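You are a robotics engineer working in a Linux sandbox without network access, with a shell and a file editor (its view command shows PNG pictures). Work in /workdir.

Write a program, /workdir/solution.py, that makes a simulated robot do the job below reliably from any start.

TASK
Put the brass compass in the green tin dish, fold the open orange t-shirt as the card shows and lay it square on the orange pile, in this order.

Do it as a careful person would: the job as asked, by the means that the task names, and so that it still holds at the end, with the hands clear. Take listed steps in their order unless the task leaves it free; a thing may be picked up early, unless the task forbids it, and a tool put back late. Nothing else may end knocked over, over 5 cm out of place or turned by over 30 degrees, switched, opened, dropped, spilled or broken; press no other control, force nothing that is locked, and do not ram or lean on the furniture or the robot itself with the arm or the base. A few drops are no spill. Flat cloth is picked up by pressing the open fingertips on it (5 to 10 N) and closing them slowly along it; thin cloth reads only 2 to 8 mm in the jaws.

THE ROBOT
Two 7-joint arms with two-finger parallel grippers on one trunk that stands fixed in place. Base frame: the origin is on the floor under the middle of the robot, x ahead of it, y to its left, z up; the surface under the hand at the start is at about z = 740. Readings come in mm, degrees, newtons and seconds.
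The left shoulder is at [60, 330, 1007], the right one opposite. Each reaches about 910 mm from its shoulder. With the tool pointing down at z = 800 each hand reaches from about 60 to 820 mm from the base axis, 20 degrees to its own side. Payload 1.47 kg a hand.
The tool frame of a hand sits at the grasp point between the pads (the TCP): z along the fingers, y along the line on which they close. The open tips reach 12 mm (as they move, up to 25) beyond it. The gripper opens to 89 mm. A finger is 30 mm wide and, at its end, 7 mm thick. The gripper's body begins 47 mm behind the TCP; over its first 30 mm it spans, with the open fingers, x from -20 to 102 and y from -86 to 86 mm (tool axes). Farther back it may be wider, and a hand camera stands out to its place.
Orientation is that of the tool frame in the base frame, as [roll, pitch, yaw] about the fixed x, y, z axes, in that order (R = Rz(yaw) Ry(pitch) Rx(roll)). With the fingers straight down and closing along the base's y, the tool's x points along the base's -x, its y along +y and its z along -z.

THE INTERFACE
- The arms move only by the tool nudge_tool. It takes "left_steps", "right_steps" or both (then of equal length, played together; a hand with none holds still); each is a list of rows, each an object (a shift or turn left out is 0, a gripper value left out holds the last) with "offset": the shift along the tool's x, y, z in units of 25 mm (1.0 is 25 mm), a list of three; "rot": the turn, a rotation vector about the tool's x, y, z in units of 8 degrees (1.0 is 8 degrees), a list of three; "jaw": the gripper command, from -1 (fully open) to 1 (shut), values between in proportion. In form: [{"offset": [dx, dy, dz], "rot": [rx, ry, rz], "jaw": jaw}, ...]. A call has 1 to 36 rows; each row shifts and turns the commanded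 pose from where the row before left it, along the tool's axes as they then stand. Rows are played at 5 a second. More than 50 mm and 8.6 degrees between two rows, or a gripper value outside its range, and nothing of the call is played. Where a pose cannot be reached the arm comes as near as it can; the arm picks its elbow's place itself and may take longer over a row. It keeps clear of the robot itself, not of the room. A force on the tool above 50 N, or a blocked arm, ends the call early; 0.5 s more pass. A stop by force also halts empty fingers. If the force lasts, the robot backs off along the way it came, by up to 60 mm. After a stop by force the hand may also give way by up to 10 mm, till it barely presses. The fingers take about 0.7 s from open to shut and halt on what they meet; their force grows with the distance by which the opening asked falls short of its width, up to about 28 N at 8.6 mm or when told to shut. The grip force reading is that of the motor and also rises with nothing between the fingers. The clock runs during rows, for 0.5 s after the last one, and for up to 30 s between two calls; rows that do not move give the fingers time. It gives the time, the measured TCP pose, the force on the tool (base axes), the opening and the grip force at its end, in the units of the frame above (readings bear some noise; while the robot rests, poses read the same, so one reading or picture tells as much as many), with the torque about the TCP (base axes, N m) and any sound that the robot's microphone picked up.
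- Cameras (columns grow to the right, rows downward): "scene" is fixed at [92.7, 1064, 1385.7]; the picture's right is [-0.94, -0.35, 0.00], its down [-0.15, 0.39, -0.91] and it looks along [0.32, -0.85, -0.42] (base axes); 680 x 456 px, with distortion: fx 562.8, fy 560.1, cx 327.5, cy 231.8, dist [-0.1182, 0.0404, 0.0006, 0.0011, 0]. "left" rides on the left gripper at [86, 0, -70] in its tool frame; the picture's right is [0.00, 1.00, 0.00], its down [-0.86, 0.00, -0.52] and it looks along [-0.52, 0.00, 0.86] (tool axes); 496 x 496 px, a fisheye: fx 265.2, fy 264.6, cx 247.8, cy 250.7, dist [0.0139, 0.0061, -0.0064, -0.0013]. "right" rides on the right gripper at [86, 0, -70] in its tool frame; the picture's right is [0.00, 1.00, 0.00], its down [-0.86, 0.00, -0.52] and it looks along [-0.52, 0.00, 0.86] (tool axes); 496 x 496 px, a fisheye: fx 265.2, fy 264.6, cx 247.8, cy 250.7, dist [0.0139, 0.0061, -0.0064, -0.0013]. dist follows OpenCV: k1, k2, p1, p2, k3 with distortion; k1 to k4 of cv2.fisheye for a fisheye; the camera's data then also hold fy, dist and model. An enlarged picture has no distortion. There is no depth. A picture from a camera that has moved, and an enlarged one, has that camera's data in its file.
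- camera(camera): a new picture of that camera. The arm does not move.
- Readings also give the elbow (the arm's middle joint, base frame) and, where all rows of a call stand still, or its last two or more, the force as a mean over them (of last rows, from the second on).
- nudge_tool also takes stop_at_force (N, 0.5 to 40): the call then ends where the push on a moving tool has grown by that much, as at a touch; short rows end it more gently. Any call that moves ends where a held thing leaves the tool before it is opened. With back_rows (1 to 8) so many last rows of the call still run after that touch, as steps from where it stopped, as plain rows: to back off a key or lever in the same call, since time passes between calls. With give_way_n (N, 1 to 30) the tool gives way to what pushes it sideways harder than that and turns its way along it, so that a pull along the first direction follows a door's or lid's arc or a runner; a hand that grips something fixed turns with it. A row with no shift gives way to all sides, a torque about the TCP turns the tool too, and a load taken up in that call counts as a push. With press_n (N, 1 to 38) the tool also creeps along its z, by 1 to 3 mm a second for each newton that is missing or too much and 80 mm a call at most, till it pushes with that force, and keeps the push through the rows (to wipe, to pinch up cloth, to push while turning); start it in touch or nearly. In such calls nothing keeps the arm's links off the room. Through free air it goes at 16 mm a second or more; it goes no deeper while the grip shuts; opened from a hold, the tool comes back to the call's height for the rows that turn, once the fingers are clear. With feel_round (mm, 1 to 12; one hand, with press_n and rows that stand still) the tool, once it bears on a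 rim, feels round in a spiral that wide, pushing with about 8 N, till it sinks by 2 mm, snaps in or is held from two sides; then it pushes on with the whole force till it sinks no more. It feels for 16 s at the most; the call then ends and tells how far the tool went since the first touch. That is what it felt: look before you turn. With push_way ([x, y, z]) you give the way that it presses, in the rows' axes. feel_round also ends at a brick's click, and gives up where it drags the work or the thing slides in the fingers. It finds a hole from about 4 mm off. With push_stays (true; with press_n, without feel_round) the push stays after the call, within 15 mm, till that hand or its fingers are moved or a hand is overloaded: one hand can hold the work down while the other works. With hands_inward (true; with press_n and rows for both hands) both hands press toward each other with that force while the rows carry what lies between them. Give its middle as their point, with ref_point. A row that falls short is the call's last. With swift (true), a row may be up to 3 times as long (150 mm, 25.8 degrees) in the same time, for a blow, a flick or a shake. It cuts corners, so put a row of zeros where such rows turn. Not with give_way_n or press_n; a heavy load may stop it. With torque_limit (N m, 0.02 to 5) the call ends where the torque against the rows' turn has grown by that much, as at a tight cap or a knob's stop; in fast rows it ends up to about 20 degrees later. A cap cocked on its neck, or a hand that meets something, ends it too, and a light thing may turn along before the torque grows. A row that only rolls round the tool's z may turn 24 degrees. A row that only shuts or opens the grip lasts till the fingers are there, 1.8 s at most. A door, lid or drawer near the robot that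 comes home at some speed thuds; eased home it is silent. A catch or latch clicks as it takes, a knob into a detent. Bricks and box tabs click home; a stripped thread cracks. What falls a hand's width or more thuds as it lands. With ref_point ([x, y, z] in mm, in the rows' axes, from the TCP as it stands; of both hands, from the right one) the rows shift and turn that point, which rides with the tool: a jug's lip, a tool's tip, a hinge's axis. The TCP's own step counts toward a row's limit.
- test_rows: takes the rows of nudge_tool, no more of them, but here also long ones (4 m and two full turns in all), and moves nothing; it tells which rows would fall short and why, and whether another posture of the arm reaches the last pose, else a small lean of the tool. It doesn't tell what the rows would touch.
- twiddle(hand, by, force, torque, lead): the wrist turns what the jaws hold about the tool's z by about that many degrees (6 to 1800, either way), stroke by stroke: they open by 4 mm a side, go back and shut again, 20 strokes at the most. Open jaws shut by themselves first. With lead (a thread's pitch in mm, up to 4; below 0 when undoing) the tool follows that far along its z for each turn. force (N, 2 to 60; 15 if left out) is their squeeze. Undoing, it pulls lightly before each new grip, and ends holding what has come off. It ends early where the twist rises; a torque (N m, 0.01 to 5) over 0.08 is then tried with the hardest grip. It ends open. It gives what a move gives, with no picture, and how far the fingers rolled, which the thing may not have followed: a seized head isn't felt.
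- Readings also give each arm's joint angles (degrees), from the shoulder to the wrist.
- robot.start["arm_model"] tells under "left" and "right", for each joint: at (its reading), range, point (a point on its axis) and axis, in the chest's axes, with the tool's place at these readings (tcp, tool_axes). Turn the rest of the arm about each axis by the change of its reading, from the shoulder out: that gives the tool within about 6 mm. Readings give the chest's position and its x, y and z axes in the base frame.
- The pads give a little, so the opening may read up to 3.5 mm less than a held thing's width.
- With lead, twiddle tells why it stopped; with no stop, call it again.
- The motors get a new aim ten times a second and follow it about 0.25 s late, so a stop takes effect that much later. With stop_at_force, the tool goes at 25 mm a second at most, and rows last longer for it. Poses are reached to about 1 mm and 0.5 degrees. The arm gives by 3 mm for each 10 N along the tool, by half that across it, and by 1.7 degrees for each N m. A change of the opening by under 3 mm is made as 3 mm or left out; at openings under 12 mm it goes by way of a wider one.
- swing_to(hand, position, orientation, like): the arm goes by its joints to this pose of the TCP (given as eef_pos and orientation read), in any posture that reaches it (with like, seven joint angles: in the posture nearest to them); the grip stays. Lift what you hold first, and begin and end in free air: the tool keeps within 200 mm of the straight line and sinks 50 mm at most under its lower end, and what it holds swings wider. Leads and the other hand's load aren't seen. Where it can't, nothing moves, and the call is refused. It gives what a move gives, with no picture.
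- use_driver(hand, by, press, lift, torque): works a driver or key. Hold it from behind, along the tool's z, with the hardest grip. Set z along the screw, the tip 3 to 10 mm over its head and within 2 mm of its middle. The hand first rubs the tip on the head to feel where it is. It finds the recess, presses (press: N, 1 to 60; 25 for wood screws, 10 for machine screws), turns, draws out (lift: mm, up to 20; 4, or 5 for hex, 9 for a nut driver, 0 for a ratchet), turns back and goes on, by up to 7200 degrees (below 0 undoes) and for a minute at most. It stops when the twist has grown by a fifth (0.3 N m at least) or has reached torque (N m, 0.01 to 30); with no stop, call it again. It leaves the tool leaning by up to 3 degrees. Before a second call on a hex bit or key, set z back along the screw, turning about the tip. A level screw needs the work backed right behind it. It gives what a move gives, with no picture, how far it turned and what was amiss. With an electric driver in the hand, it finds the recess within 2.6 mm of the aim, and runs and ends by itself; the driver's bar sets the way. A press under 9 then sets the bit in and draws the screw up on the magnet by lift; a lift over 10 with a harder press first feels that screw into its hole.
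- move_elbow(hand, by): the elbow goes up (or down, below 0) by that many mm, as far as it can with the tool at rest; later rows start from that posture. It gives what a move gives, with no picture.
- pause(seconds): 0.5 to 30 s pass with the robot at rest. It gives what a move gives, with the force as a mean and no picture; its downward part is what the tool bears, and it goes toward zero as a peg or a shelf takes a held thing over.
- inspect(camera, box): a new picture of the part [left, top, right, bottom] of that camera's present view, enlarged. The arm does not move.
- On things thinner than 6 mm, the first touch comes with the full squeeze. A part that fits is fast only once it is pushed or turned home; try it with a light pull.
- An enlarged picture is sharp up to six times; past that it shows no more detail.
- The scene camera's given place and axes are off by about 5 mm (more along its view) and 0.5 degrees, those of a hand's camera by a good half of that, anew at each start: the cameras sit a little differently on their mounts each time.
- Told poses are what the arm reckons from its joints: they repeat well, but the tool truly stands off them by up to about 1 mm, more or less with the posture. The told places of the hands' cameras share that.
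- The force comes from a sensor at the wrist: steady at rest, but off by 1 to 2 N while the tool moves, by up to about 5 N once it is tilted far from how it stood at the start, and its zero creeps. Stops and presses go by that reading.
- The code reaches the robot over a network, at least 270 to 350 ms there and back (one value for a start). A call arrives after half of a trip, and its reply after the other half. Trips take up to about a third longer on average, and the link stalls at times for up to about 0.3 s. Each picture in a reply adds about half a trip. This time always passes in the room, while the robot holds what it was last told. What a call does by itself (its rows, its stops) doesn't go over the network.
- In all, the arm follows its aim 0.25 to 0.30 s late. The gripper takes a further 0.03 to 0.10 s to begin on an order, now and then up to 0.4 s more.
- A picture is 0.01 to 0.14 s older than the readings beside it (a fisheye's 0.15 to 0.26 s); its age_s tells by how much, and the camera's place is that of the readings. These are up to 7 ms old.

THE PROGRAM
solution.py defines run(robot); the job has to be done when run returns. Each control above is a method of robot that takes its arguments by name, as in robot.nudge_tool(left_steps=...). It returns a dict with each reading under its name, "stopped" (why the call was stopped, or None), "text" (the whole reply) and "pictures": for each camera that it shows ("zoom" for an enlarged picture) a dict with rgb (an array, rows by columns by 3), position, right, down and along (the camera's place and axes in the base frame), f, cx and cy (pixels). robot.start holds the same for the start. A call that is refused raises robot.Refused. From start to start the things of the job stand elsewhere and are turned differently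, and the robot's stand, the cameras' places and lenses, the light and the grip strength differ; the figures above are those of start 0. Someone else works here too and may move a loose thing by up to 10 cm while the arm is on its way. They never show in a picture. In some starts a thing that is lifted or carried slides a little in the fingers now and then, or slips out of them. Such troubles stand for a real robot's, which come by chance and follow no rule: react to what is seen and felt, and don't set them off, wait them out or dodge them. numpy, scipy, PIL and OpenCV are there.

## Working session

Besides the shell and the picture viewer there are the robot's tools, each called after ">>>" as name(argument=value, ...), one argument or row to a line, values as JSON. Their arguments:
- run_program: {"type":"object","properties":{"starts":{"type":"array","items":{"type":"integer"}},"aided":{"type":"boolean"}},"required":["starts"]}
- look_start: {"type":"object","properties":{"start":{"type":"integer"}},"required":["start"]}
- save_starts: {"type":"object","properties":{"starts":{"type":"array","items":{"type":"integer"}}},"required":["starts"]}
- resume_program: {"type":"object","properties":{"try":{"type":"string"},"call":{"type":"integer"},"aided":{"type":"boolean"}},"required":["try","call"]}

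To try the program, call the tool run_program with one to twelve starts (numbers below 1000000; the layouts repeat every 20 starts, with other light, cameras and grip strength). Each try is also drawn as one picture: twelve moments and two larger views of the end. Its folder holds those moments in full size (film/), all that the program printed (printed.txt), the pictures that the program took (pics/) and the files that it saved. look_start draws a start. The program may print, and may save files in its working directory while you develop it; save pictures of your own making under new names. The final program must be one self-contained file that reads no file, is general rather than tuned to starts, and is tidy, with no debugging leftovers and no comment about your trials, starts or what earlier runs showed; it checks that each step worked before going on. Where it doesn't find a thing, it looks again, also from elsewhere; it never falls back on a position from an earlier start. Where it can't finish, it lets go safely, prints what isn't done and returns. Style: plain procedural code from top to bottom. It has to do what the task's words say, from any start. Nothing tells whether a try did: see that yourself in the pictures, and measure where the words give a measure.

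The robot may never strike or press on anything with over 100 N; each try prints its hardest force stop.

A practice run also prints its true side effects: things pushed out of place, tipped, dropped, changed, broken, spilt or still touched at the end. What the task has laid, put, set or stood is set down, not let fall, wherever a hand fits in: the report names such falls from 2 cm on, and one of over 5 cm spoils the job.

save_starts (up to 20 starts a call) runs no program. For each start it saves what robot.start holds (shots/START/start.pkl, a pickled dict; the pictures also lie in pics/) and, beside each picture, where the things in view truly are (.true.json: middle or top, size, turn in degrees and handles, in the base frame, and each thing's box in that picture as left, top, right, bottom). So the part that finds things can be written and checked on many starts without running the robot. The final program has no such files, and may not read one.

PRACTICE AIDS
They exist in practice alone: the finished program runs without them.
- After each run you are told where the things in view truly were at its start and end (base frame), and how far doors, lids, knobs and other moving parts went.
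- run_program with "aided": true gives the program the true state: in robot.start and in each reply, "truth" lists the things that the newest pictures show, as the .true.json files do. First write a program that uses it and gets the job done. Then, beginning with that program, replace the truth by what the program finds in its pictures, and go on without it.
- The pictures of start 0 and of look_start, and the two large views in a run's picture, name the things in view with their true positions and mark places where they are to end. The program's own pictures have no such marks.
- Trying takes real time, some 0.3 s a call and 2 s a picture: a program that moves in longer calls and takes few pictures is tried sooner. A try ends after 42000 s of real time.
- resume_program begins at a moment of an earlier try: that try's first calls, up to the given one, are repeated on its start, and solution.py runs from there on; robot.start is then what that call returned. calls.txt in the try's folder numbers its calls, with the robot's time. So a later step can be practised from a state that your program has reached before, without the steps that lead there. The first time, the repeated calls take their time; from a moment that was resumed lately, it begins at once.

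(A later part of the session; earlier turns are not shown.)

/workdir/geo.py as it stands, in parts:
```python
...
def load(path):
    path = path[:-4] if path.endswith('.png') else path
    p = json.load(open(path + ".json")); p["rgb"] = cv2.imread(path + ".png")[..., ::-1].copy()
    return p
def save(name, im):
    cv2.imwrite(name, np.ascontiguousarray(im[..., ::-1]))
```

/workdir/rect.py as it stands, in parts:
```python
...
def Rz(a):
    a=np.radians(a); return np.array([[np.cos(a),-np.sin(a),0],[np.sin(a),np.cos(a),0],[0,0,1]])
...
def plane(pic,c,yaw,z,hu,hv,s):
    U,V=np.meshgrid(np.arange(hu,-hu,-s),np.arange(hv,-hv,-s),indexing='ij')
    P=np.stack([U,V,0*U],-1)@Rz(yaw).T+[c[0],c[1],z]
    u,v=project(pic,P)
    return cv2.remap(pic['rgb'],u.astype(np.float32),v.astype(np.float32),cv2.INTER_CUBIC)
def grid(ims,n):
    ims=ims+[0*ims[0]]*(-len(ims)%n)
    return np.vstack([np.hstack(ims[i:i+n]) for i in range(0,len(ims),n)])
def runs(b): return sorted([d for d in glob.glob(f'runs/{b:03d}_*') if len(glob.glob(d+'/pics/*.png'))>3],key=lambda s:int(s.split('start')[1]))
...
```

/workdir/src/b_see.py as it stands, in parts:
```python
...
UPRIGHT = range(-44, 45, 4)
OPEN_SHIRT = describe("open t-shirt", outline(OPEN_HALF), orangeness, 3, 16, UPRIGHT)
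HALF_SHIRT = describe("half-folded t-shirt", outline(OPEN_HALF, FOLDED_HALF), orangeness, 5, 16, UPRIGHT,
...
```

View /workdir/view/b.jpg

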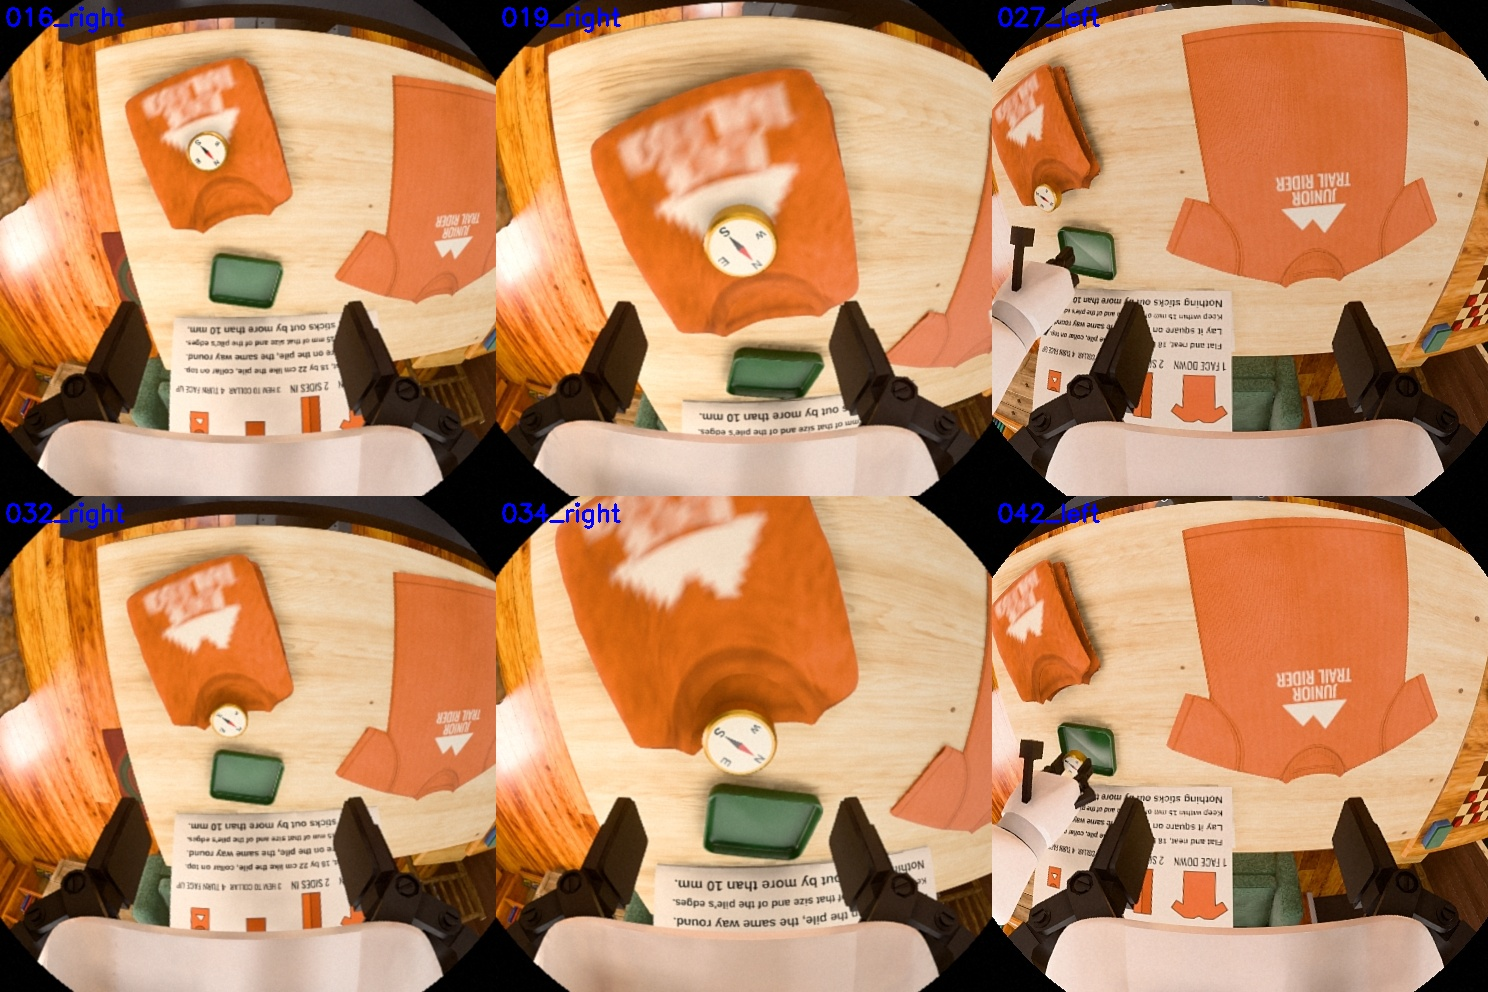

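```bash
cd /workdir; echo ------; cat strips.py; echo ------; cat rect.py; echo -----; cat fin.py; echo ----; cat src/dev.py
```

```text
------
import sys,re
from rect import *
b=int(sys.argv[1]); ims=[]
for d in runs(b):
    L=open(d+'/log.txt').read(); k=d.split('start')[1]
    what=sys.argv[2] if len(sys.argv)>2 else 'S'
    m=re.findall(r'locate t-shirt with its sides in \[(.*?)\]' if what=='S' else r'locate half-folded t-shirt \[(.*?)\]',L)
    if not m: continue
    p=np.array(m[-1].split(),float)
    ov=[f for f in sorted(glob.glob(d+'/pics/*_left.png')) if load(f)['position'][2]>1140 and abs(load(f)['position'][1]-210)<15 and not os.path.basename(f).startswith('000')]
    f=ov[-1] if what=='S' else ov[-2]
    c=np.r_[p[:2],0]+Rz(p[2])@[220,0 if what=='S' else 60,0]; s=.8
    hv=130 if what=='S' else 200
    im=plane(load(f),c,p[2],747,250,hv,s); o=0 if what=='S' else 60
    for v,col in ((85,(0,0,255)),(0,(0,200,0)),(-85,(0,0,255))): cv2.line(im,(int((hv+o-v)/s),0),(int((hv+o-v)/s),999),col,1)
    for u in (0,222,433): cv2.line(im,(0,int((470-u)/s)),(999,int((470-u)/s)),(0,0,255),1)
    cv2.putText(im,k+' %.1f'%p[2],(5,20),0,.7,(0,0,255),2); ims.append(im)
save('view/a.jpg',grid(ims,6 if what=='S' else 4))
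------
import sys,glob,os,json,cv2,numpy as np
from geo import *
def Rz(a):
    a=np.radians(a); return np.array([[np.cos(a),-np.sin(a),0],[np.sin(a),np.cos(a),0],[0,0,1]])
def pile_of(k):
    T=json.load(open(f'shots/{k%20}/pics/000_scene.true.json'))['things']
    return max([t for t in T if t['name']=='folded orange t-shirt'],key=lambda t:t['centre'][2])
def plane(pic,c,yaw,z,hu,hv,s):
    U,V=np.meshgrid(np.arange(hu,-hu,-s),np.arange(hv,-hv,-s),indexing='ij')
    P=np.stack([U,V,0*U],-1)@Rz(yaw).T+[c[0],c[1],z]
    u,v=project(pic,P)
    return cv2.remap(pic['rgb'],u.astype(np.float32),v.astype(np.float32),cv2.INTER_CUBIC)
def grid(ims,n):
    ims=ims+[0*ims[0]]*(-len(ims)%n)
    return np.vstack([np.hstack(ims[i:i+n]) for i in range(0,len(ims),n)])
def runs(b): return sorted([d for d in glob.glob(f'runs/{b:03d}_*') if len(glob.glob(d+'/pics/*.png'))>3],key=lambda s:int(s.split('start')[1]))
def end_view(d):
    import re
    L=open(d+'/log.txt').read() if os.path.exists(d+'/log.txt') else None
    fs=sorted(glob.glob(d+'/pics/*.png')); z=[i for i,f in enumerate(fs) if 'zoom' in f]
    z=[i for i in z if i+1<len(fs)]
    if z: return fs[z[-1]+1]
    t=pile_of(int(d.split('start')[1])); R=[f for f in fs if 'right' in f][-3:]
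    return min(R,key=lambda f:np.linalg.norm(np.array(load(f)['position'])-[t['centre'][0]-86,t['centre'][1],1135]))
if __name__=="__main__":
    ims=[]
    for d in runs(int(sys.argv[1])):
        k=int(d.split('start')[1]); t=pile_of(k); fs=sorted(glob.glob(d+"/pics/*_right.png"))
        for i in sys.argv[2].split(','):
            s=.8; im=plane(load(end_view(d)),t['centre'],t['yaw']+90,795,160,130,s)
            cv2.rectangle(im,(int((130-94.5)/s),int((160-114.5)/s)),(int((130+94.5)/s),int((160+114.5)/s)),(0,0,255),1)
            cv2.putText(im,str(k),(5,20),0,.7,(0,0,255),2); ims.append(im)
    save('view/a.jpg',grid(ims,6))
-----
# fin.py BATCH: finished outline against the bare pile's, both from the right camera (along-view error corrected)
import sys,warnings; warnings.simplefilter('ignore')
from rect import *
g={}; exec(open('src/a_head.py').read()+open('src/b_see.py').read(),g)
s=.5
def mask(p,t,z):
    im=plane(p,t['centre'],t['yaw']+90,z,170,135,s).astype(float); o=im[...,1]/(im[...,0]+1); box=np.s_[280:400,130:160]
    core=np.median(o[box]); bg=np.median(o[200:500,-12:])
    m=((o<(core+min(max(bg,core+.2),.9))/2)&(im[...,0]>70)).astype(np.uint8); m=cv2.morphologyEx(m,cv2.MORPH_OPEN,np.ones((7,7))); m[600:]=0
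    n,lab,st,_=cv2.connectedComponentsWithStats(m); big=(lab==np.bincount(lab[box].ravel()).argmax()).astype(np.uint8)
    c=max(cv2.findContours(big,cv2.RETR_EXTERNAL,cv2.CHAIN_APPROX_NONE)[0],key=cv2.contourArea); F=np.zeros_like(big); cv2.drawContours(F,[c],0,1,-1); return F,im
def edges(F):
    R=np.array([(135-np.nonzero(F[int((170-u)/s)])[0][[0,-1]]*s) for u in range(-88,84,4)]); C=np.array([170-np.nonzero(F[:,int((135-v)/s)])[0][[0,-1]]*s for v in range(-68,69,4)])
    return R[:,0],-R[:,1],C[:,0],-C[:,1]
ims=[]; T=[]
print('start | median edge L R far near | max L R far near | size W L (median) W L (max) | pile L R far near')
for d in runs(int(sys.argv[1])):
    k=int(d.split('start')[1]); t=pile_of(k); fs=sorted(glob.glob(d+'/pics/*_right.png'))
    e=g['camera_error'](load(fs[1]),g['PILE'],(450,-180),260)
    F,im=mask(g['moved_ahead'](load(end_view(d)),e),t,797); E=edges(F)
    P=edges(mask(g['moved_ahead'](load(fs[1]),e),t,773)[0])
    m=[np.median(x) for x in E]; M=[x.max() for x in E]; r=[*m,*M,m[0]+m[1],m[2]+m[3],M[0]+M[1],M[2]+M[3],*[np.median(x) for x in P]]; T.append(r)
    print(k,*['%4.0f'%x+(' |' if i%4==3 else '') for i,x in enumerate(r)],'out %.0f'%max(np.array(M)-m))
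    im=cv2.resize(im.astype(np.uint8),None,fx=.6,fy=.6,interpolation=cv2.INTER_AREA); q=.6/s
    cv2.rectangle(im,(int((135-94.5)*q),int((170-114.5)*q)),(int((135+94.5)*q),int((170+114.5)*q)),(0,0,255),1); cv2.putText(im,str(k),(5,20),0,.7,(0,0,255),2); ims.append(im)
print('mean',*['%4.0f'%x+(' |' if i%4==3 else '') for i,x in enumerate(np.mean(T,0))])
save('view/a.jpg',grid(ims,6))
----


# ---- DEV ONLY
import time
def log(*a):
    with open("log.txt","a") as f: print(*a,file=f)
class Spy:
    def __init__(s,r): s.r=r; s.start=r.start; s.Refused=r.Refused; s.t0=time.time(); s.n=0; s.truth={}
    def __getattr__(s,name):
        def f(**k):
            import sys
            s.n+=1
            try: r=getattr(s.r,name)(**k)
            except s.Refused as e: log(s.n,"REFUSED",name,e,"real=%.0f"%(time.time()-s.t0)); raise
            who=[x.name for x in __import__("traceback").extract_stack()[-5:-1] if x.name!="play"][-3:]
            for t in r.get("truth",[]): s.truth[t["name"]]=t
            if "left_eef_pos" in r and name not in("camera","inspect"):
                log(s.n,"/".join(who),"t=%.1f"%r["clock"],"real=%.0f"%(time.time()-s.t0),*["| %s %s %s F%s gap %.1f g %.0f"%(h[0],np.round(r[h+"_eef_pos"]).astype(int),np.round(r[h+"_orientation"]).astype(int),np.round(r[h+"_wrist_force"]).astype(int),r[h+"_finger_gap"],r[h+"_gripper_force"]) for h in SIDES],
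                    *[l[:110] for l in r["text"].split("\n") if not l.startswith(("clock","left_","right_","chest","left joints","right joints"))])
            else: log(s.n,"/".join(who),name,k)
            return r
        return f
_locate=locate
def locate(picture,thing,*a):
    p=_locate(picture,thing,*a); log("   locate",thing["name"],None if p is None else np.round(p,1)); return p
_fit=fit
def fit(pictures,thing,place,z):
    r=_fit(pictures,thing,place,z)
    if len(pictures)>1: log("   fit",len(pictures),np.round(r[0]-place,1),np.round(r[1:],2))
    return r
def snap(robot,c,half=170):
    p=robot.start["pictures"]["scene"]
    P=np.array([[c[0]+x,c[1]+y,z] for x in (-half,half) for y in (-130,130) for z in (740,880)])-p["position"]
    x,y,z=(P@np.array(p[k]) for k in("right","down","along")); u=p["cx"]+p["f"]*x/z; v=p["cy"]+p["f"]*y/z
    return robot.inspect(camera="scene",box=[int(max(0,u.min())),int(max(0,v.min())),int(min(679,u.max())),int(min(455,v.max()))])
_look=look_at_stack
SHOTS=[]
def look_at_stack(robot,pile,top):
    import pickle
    global photo
    ph=photo; got=[]
    def photo(r,h): got.append(ph(r,h)); return got[-1]
    try: r=_look(robot,pile,top)
    finally: photo=ph
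    tag=len(SHOTS); SHOTS.append(1); pickle.dump(dict(got[-1]),open("shot_%s.pkl"%tag,"wb"))
    z=snap(robot,pile); cv2.imwrite("side_%s.png"%tag,z["pictures"]["zoom"]["rgb"][...,::-1]); t=robot.truth.get("orange t-shirt")
    if t: log("   SHOT",tag,"top",t["top_z"],"corners",np.round(own(pile,t["own_corners"])).tolist(),"neck",np.round(own(pile,t["neck"])))
    log("   SIDES",[np.round(np.percentile(x,(50,90))).tolist() for x in r[0]],r[1])
    log("   PILE",*np.round(pile,1),round(top,1))
    return r
_run=run
def layout(robot):
    T=[t for t in robot.start.get("truth",[]) if t["name"]=="green tin dish"]
    D=[(671,-208),(596,-239),(649,-274),(684,-304),(597,-225),(669,-198),(597,-192),(628,-244),(650,-165),(598,-186),(595,-183),(631,-222),(604,-73),(644,-216),(600,-254),(571,-125),(609,-144),(570,-193),(647,-200),(594,-264)]
    return int(np.argmin(np.linalg.norm(np.array(D)-T[0]["centre"][:2],axis=1))) if T else -1
def variant(robot,k): pass
def run(robot):
    robot=Spy(robot); variant(robot,layout(robot)); _run(robot)
_cam=check_camera
def check_camera(robot,hand,*a):
    _cam(robot,hand,*a); log("   CAMERA",hand,*np.round(camera_errors[hand],1))
```

```bash
cd /workdir
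cat > t34.py <<'E'
# strips (after both side folds) of clean runs, with widths along them
import sys,warnings; warnings.simplefilter('ignore')
from rect import *
g={}; exec(open('src/a_head.py').read()+open('src/b_see.py').read(),g)
ims=[]
for d in sum([runs(int(b)) for b in sys.argv[1].split(',')],[]):
    k=int(d.split('start')[1])
    fs=sorted(glob.glob(d+'/pics/*_left.png')); P=[load(f) for f in fs[1:3]]; A=(g['OPEN_SHIRT'],(280,200),200)
    a=np.mean([g['camera_error'](p,*A) for p in P]); pl=[g['locate'](g['moved_ahead'](p,a),*A) for p in P]
    e=a*np.array(P[1]['along'])+(g['at'](pl[0],219,0,0)-g['at'](pl[1],219,0,0))/2
    ov=[f for f in fs[3:] if load(f)['position'][2]>1140 and abs(load(f)['position'][1]-210)<15]
    pic=g['moved'](load(ov[2]),e); p=g['locate'](pic,g['STRIP'],(280,200),200)
    c=np.r_[p[:2],0]+Rz(p[2])@[220,0,0]; s=.8
    im=plane(pic,c,p[2],748,250,125,s); o=im[...,1]/(im[...,0]+1.); m=(o<(np.median(o[400:500,130:180])+min(np.median(o[100:500,:10]),.9))/2)&(im[...,0]>70)
    W=[]
    for u in (15,60,120,219,300,360,400):
        r=np.nonzero(m[int((470-u)/s)])[0]; W.append((r[-1]-r[0]+1)*s)
    print(k,k%20,'open',np.round(pl[1]),'strip',np.round(p),'W',np.round(W))
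    if len(sys.argv)>2 and str(k) not in sys.argv[2].split(','): continue
    for v,col in ((79,(0,0,255)),(0,(0,200,0)),(-79,(0,0,255))): cv2.line(im,(int((125-v)/s),0),(int((125-v)/s),999),col,1)
    cv2.putText(im,str(k),(5,20),0,.7,(0,0,255),2); ims.append(im)
save('view/a.jpg',grid(ims,6))
E
python t34.py 52,53 1072,1073,1074,1082,1085,1086,1087,1088,1093,1113,1133,1153
```

```text
1072 12 open [241. 237.   7.] strip [243. 107.  11.] W [162. 158. 158. 158. 158. 162. 162.]
1073 13 open [289. 235.   7.] strip [288. 128.   7.] W [156. 156. 162. 163. 163. 166. 165.]
1074 14 open [243. 130.   7.] strip [239.  84.  10.] W [162. 158. 156. 154. 154. 158. 158.]
1075 15 open [243. 235.   7.] strip [238. 133.   6.] W [162. 159. 160. 161. 161. 164. 163.]
1076 16 open [247. 187.   7.] strip [242. 128.   8.] W [154. 155. 161. 162. 163. 165. 167.]
1077 17 open [241. 236.   7.] strip [238. 120.   9.] W [161. 158. 158. 158. 156. 158. 156.]
1078 18 open [295. 135.   7.] strip [288. 102.   8.] W [160. 155. 153. 153. 154. 160. 162.]
1079 19 open [240. 193.   7.] strip [235. 138.   5.] W [161. 158. 159. 162. 162. 164. 162.]
1080 0 open [273. 242.   7.] strip [270. 120.   7.] W [161. 160. 160. 161. 160. 162. 164.]
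1081 1 open [240. 139.   7.] strip [236. 109.   6.] W [162. 158. 154. 154. 154. 161. 162.]
1082 2 open [284. 151.   7.] strip [280. 115.   7.] W [153. 154. 160. 161. 161. 165. 162.]
1083 3 open [322. 120.   6.] strip [321.  90.   7.] W [159. 157. 158. 159. 161. 166. 167.]
1084 4 open [222. 178.   6.] strip [222. 129.   6.] W [162. 161. 159. 162. 162. 165. 166.]
1085 5 open [283. 136.   7.] strip [289. 103.   8.] W [159. 158. 159. 162. 159. 162. 163.]
1086 6 open [241. 192.   7.] strip [235. 127.   7.] W [153. 150. 152. 157. 160. 164. 165.]
1087 7 open [290. 140.   7.] strip [289. 103.   7.] W [155. 152. 150. 153. 154. 158. 159.]
1088 8 open [286. 188.   7.] strip [288. 132.   7.] W [158. 154. 154. 156. 159. 164. 165.]
1089 9 open [244. 189.   7.] strip [237. 126.   7.] W [153. 151. 153. 154. 155. 155. 158.]
1090 10 open [232. 199.   7.] strip [223. 130.   7.] W [154. 152. 153. 154. 155. 159. 160.]
1091 11 open [289. 184.   6.] strip [289. 136.   3.] W [157. 154. 154. 158. 162. 165. 166.]
1093 13 open [298. 238.   7.] strip [285. 127.   5.] W [160. 159. 160. 161. 163. 168. 170.]
1113 13 open [293. 239.   7.] strip [291. 135.   4.] W [160. 160. 162. 162. 158. 161. 160.]
1133 13 open [293. 237.   7.] strip [290. 133.   6.] W [165. 162. 162. 163. 162. 163. 163.]
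1153 13 open [290. 234.   7.] strip [289. 134.   6.] W [163. 162. 162. 161. 162. 164. 163.]
```

View /workdir/view/a.jpg

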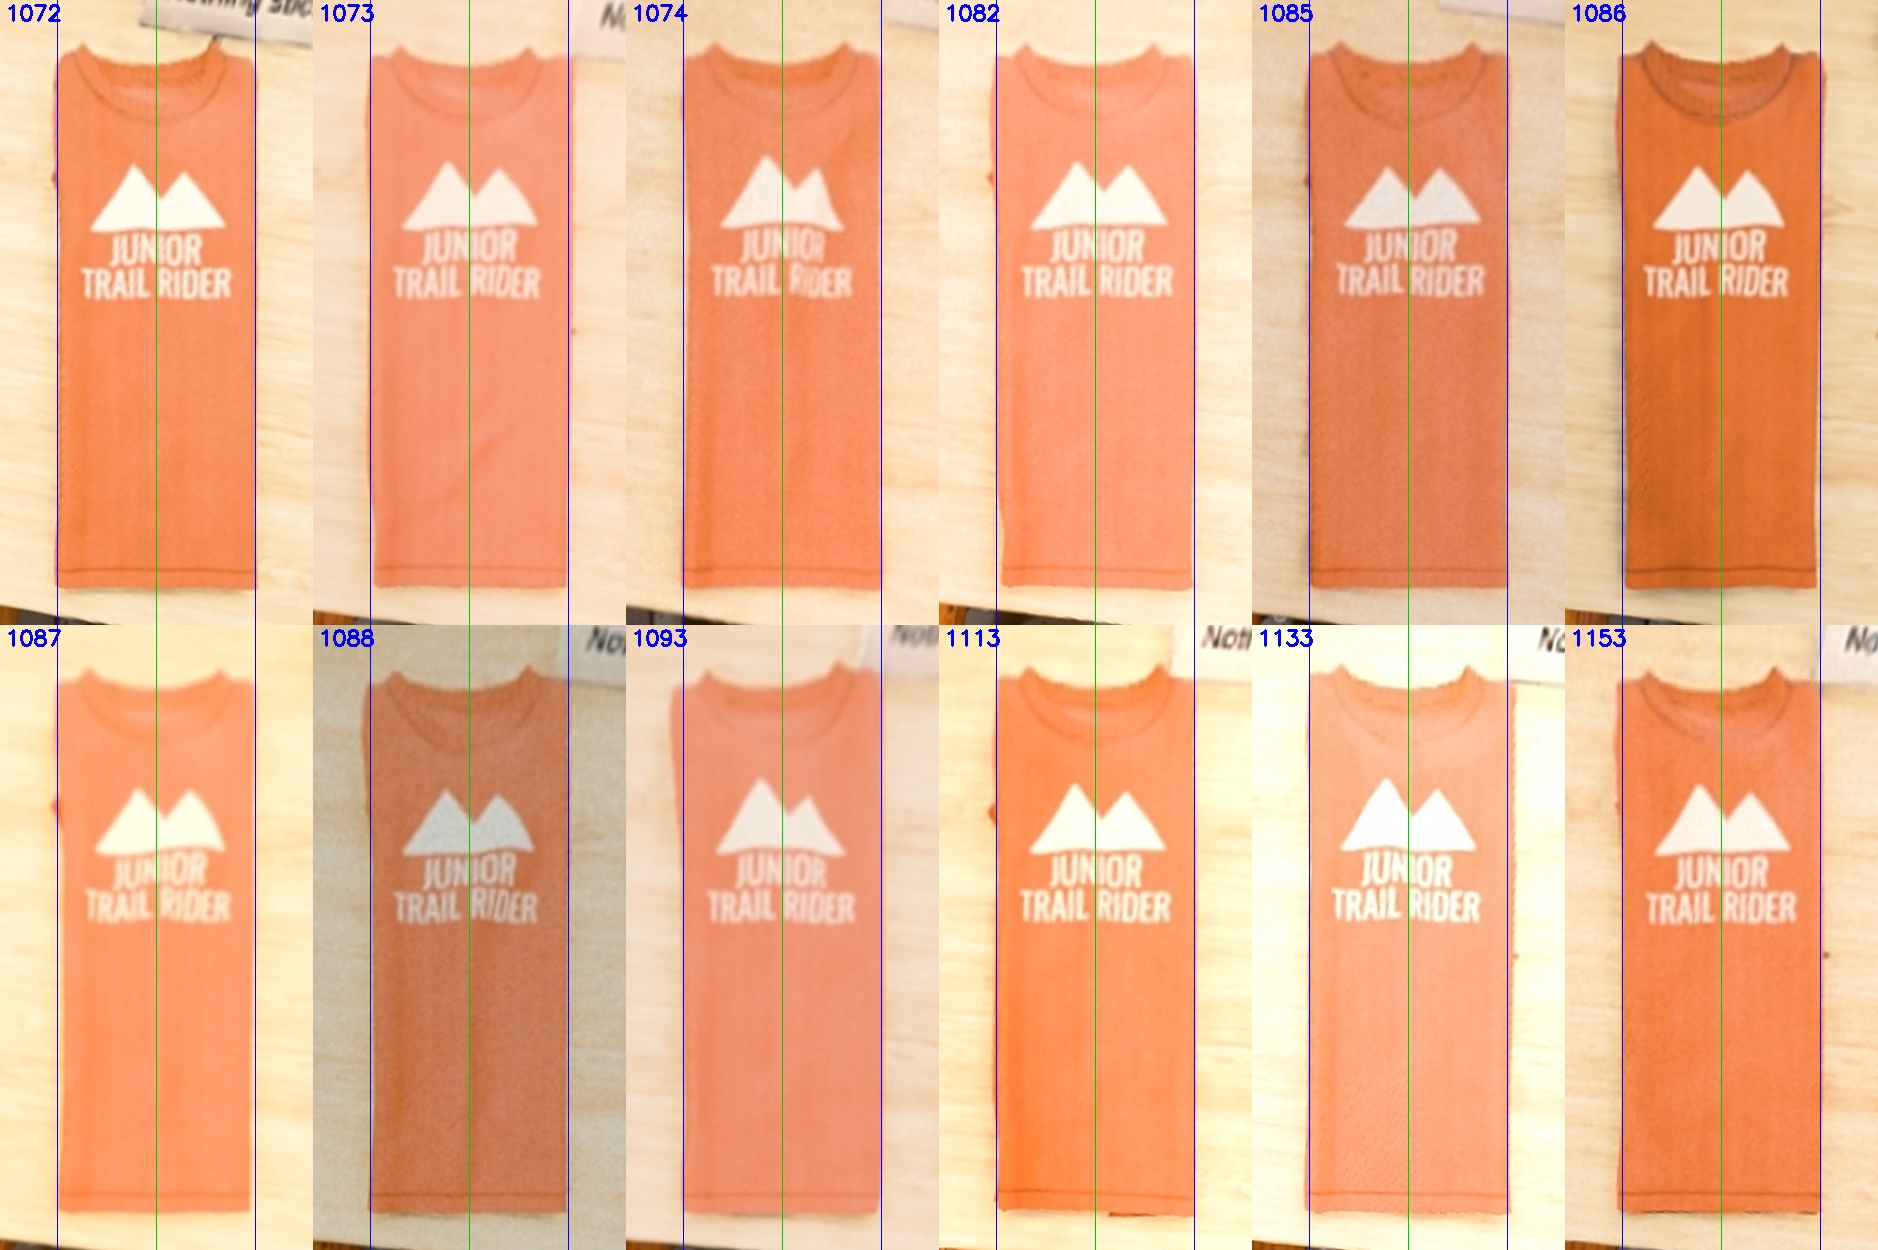

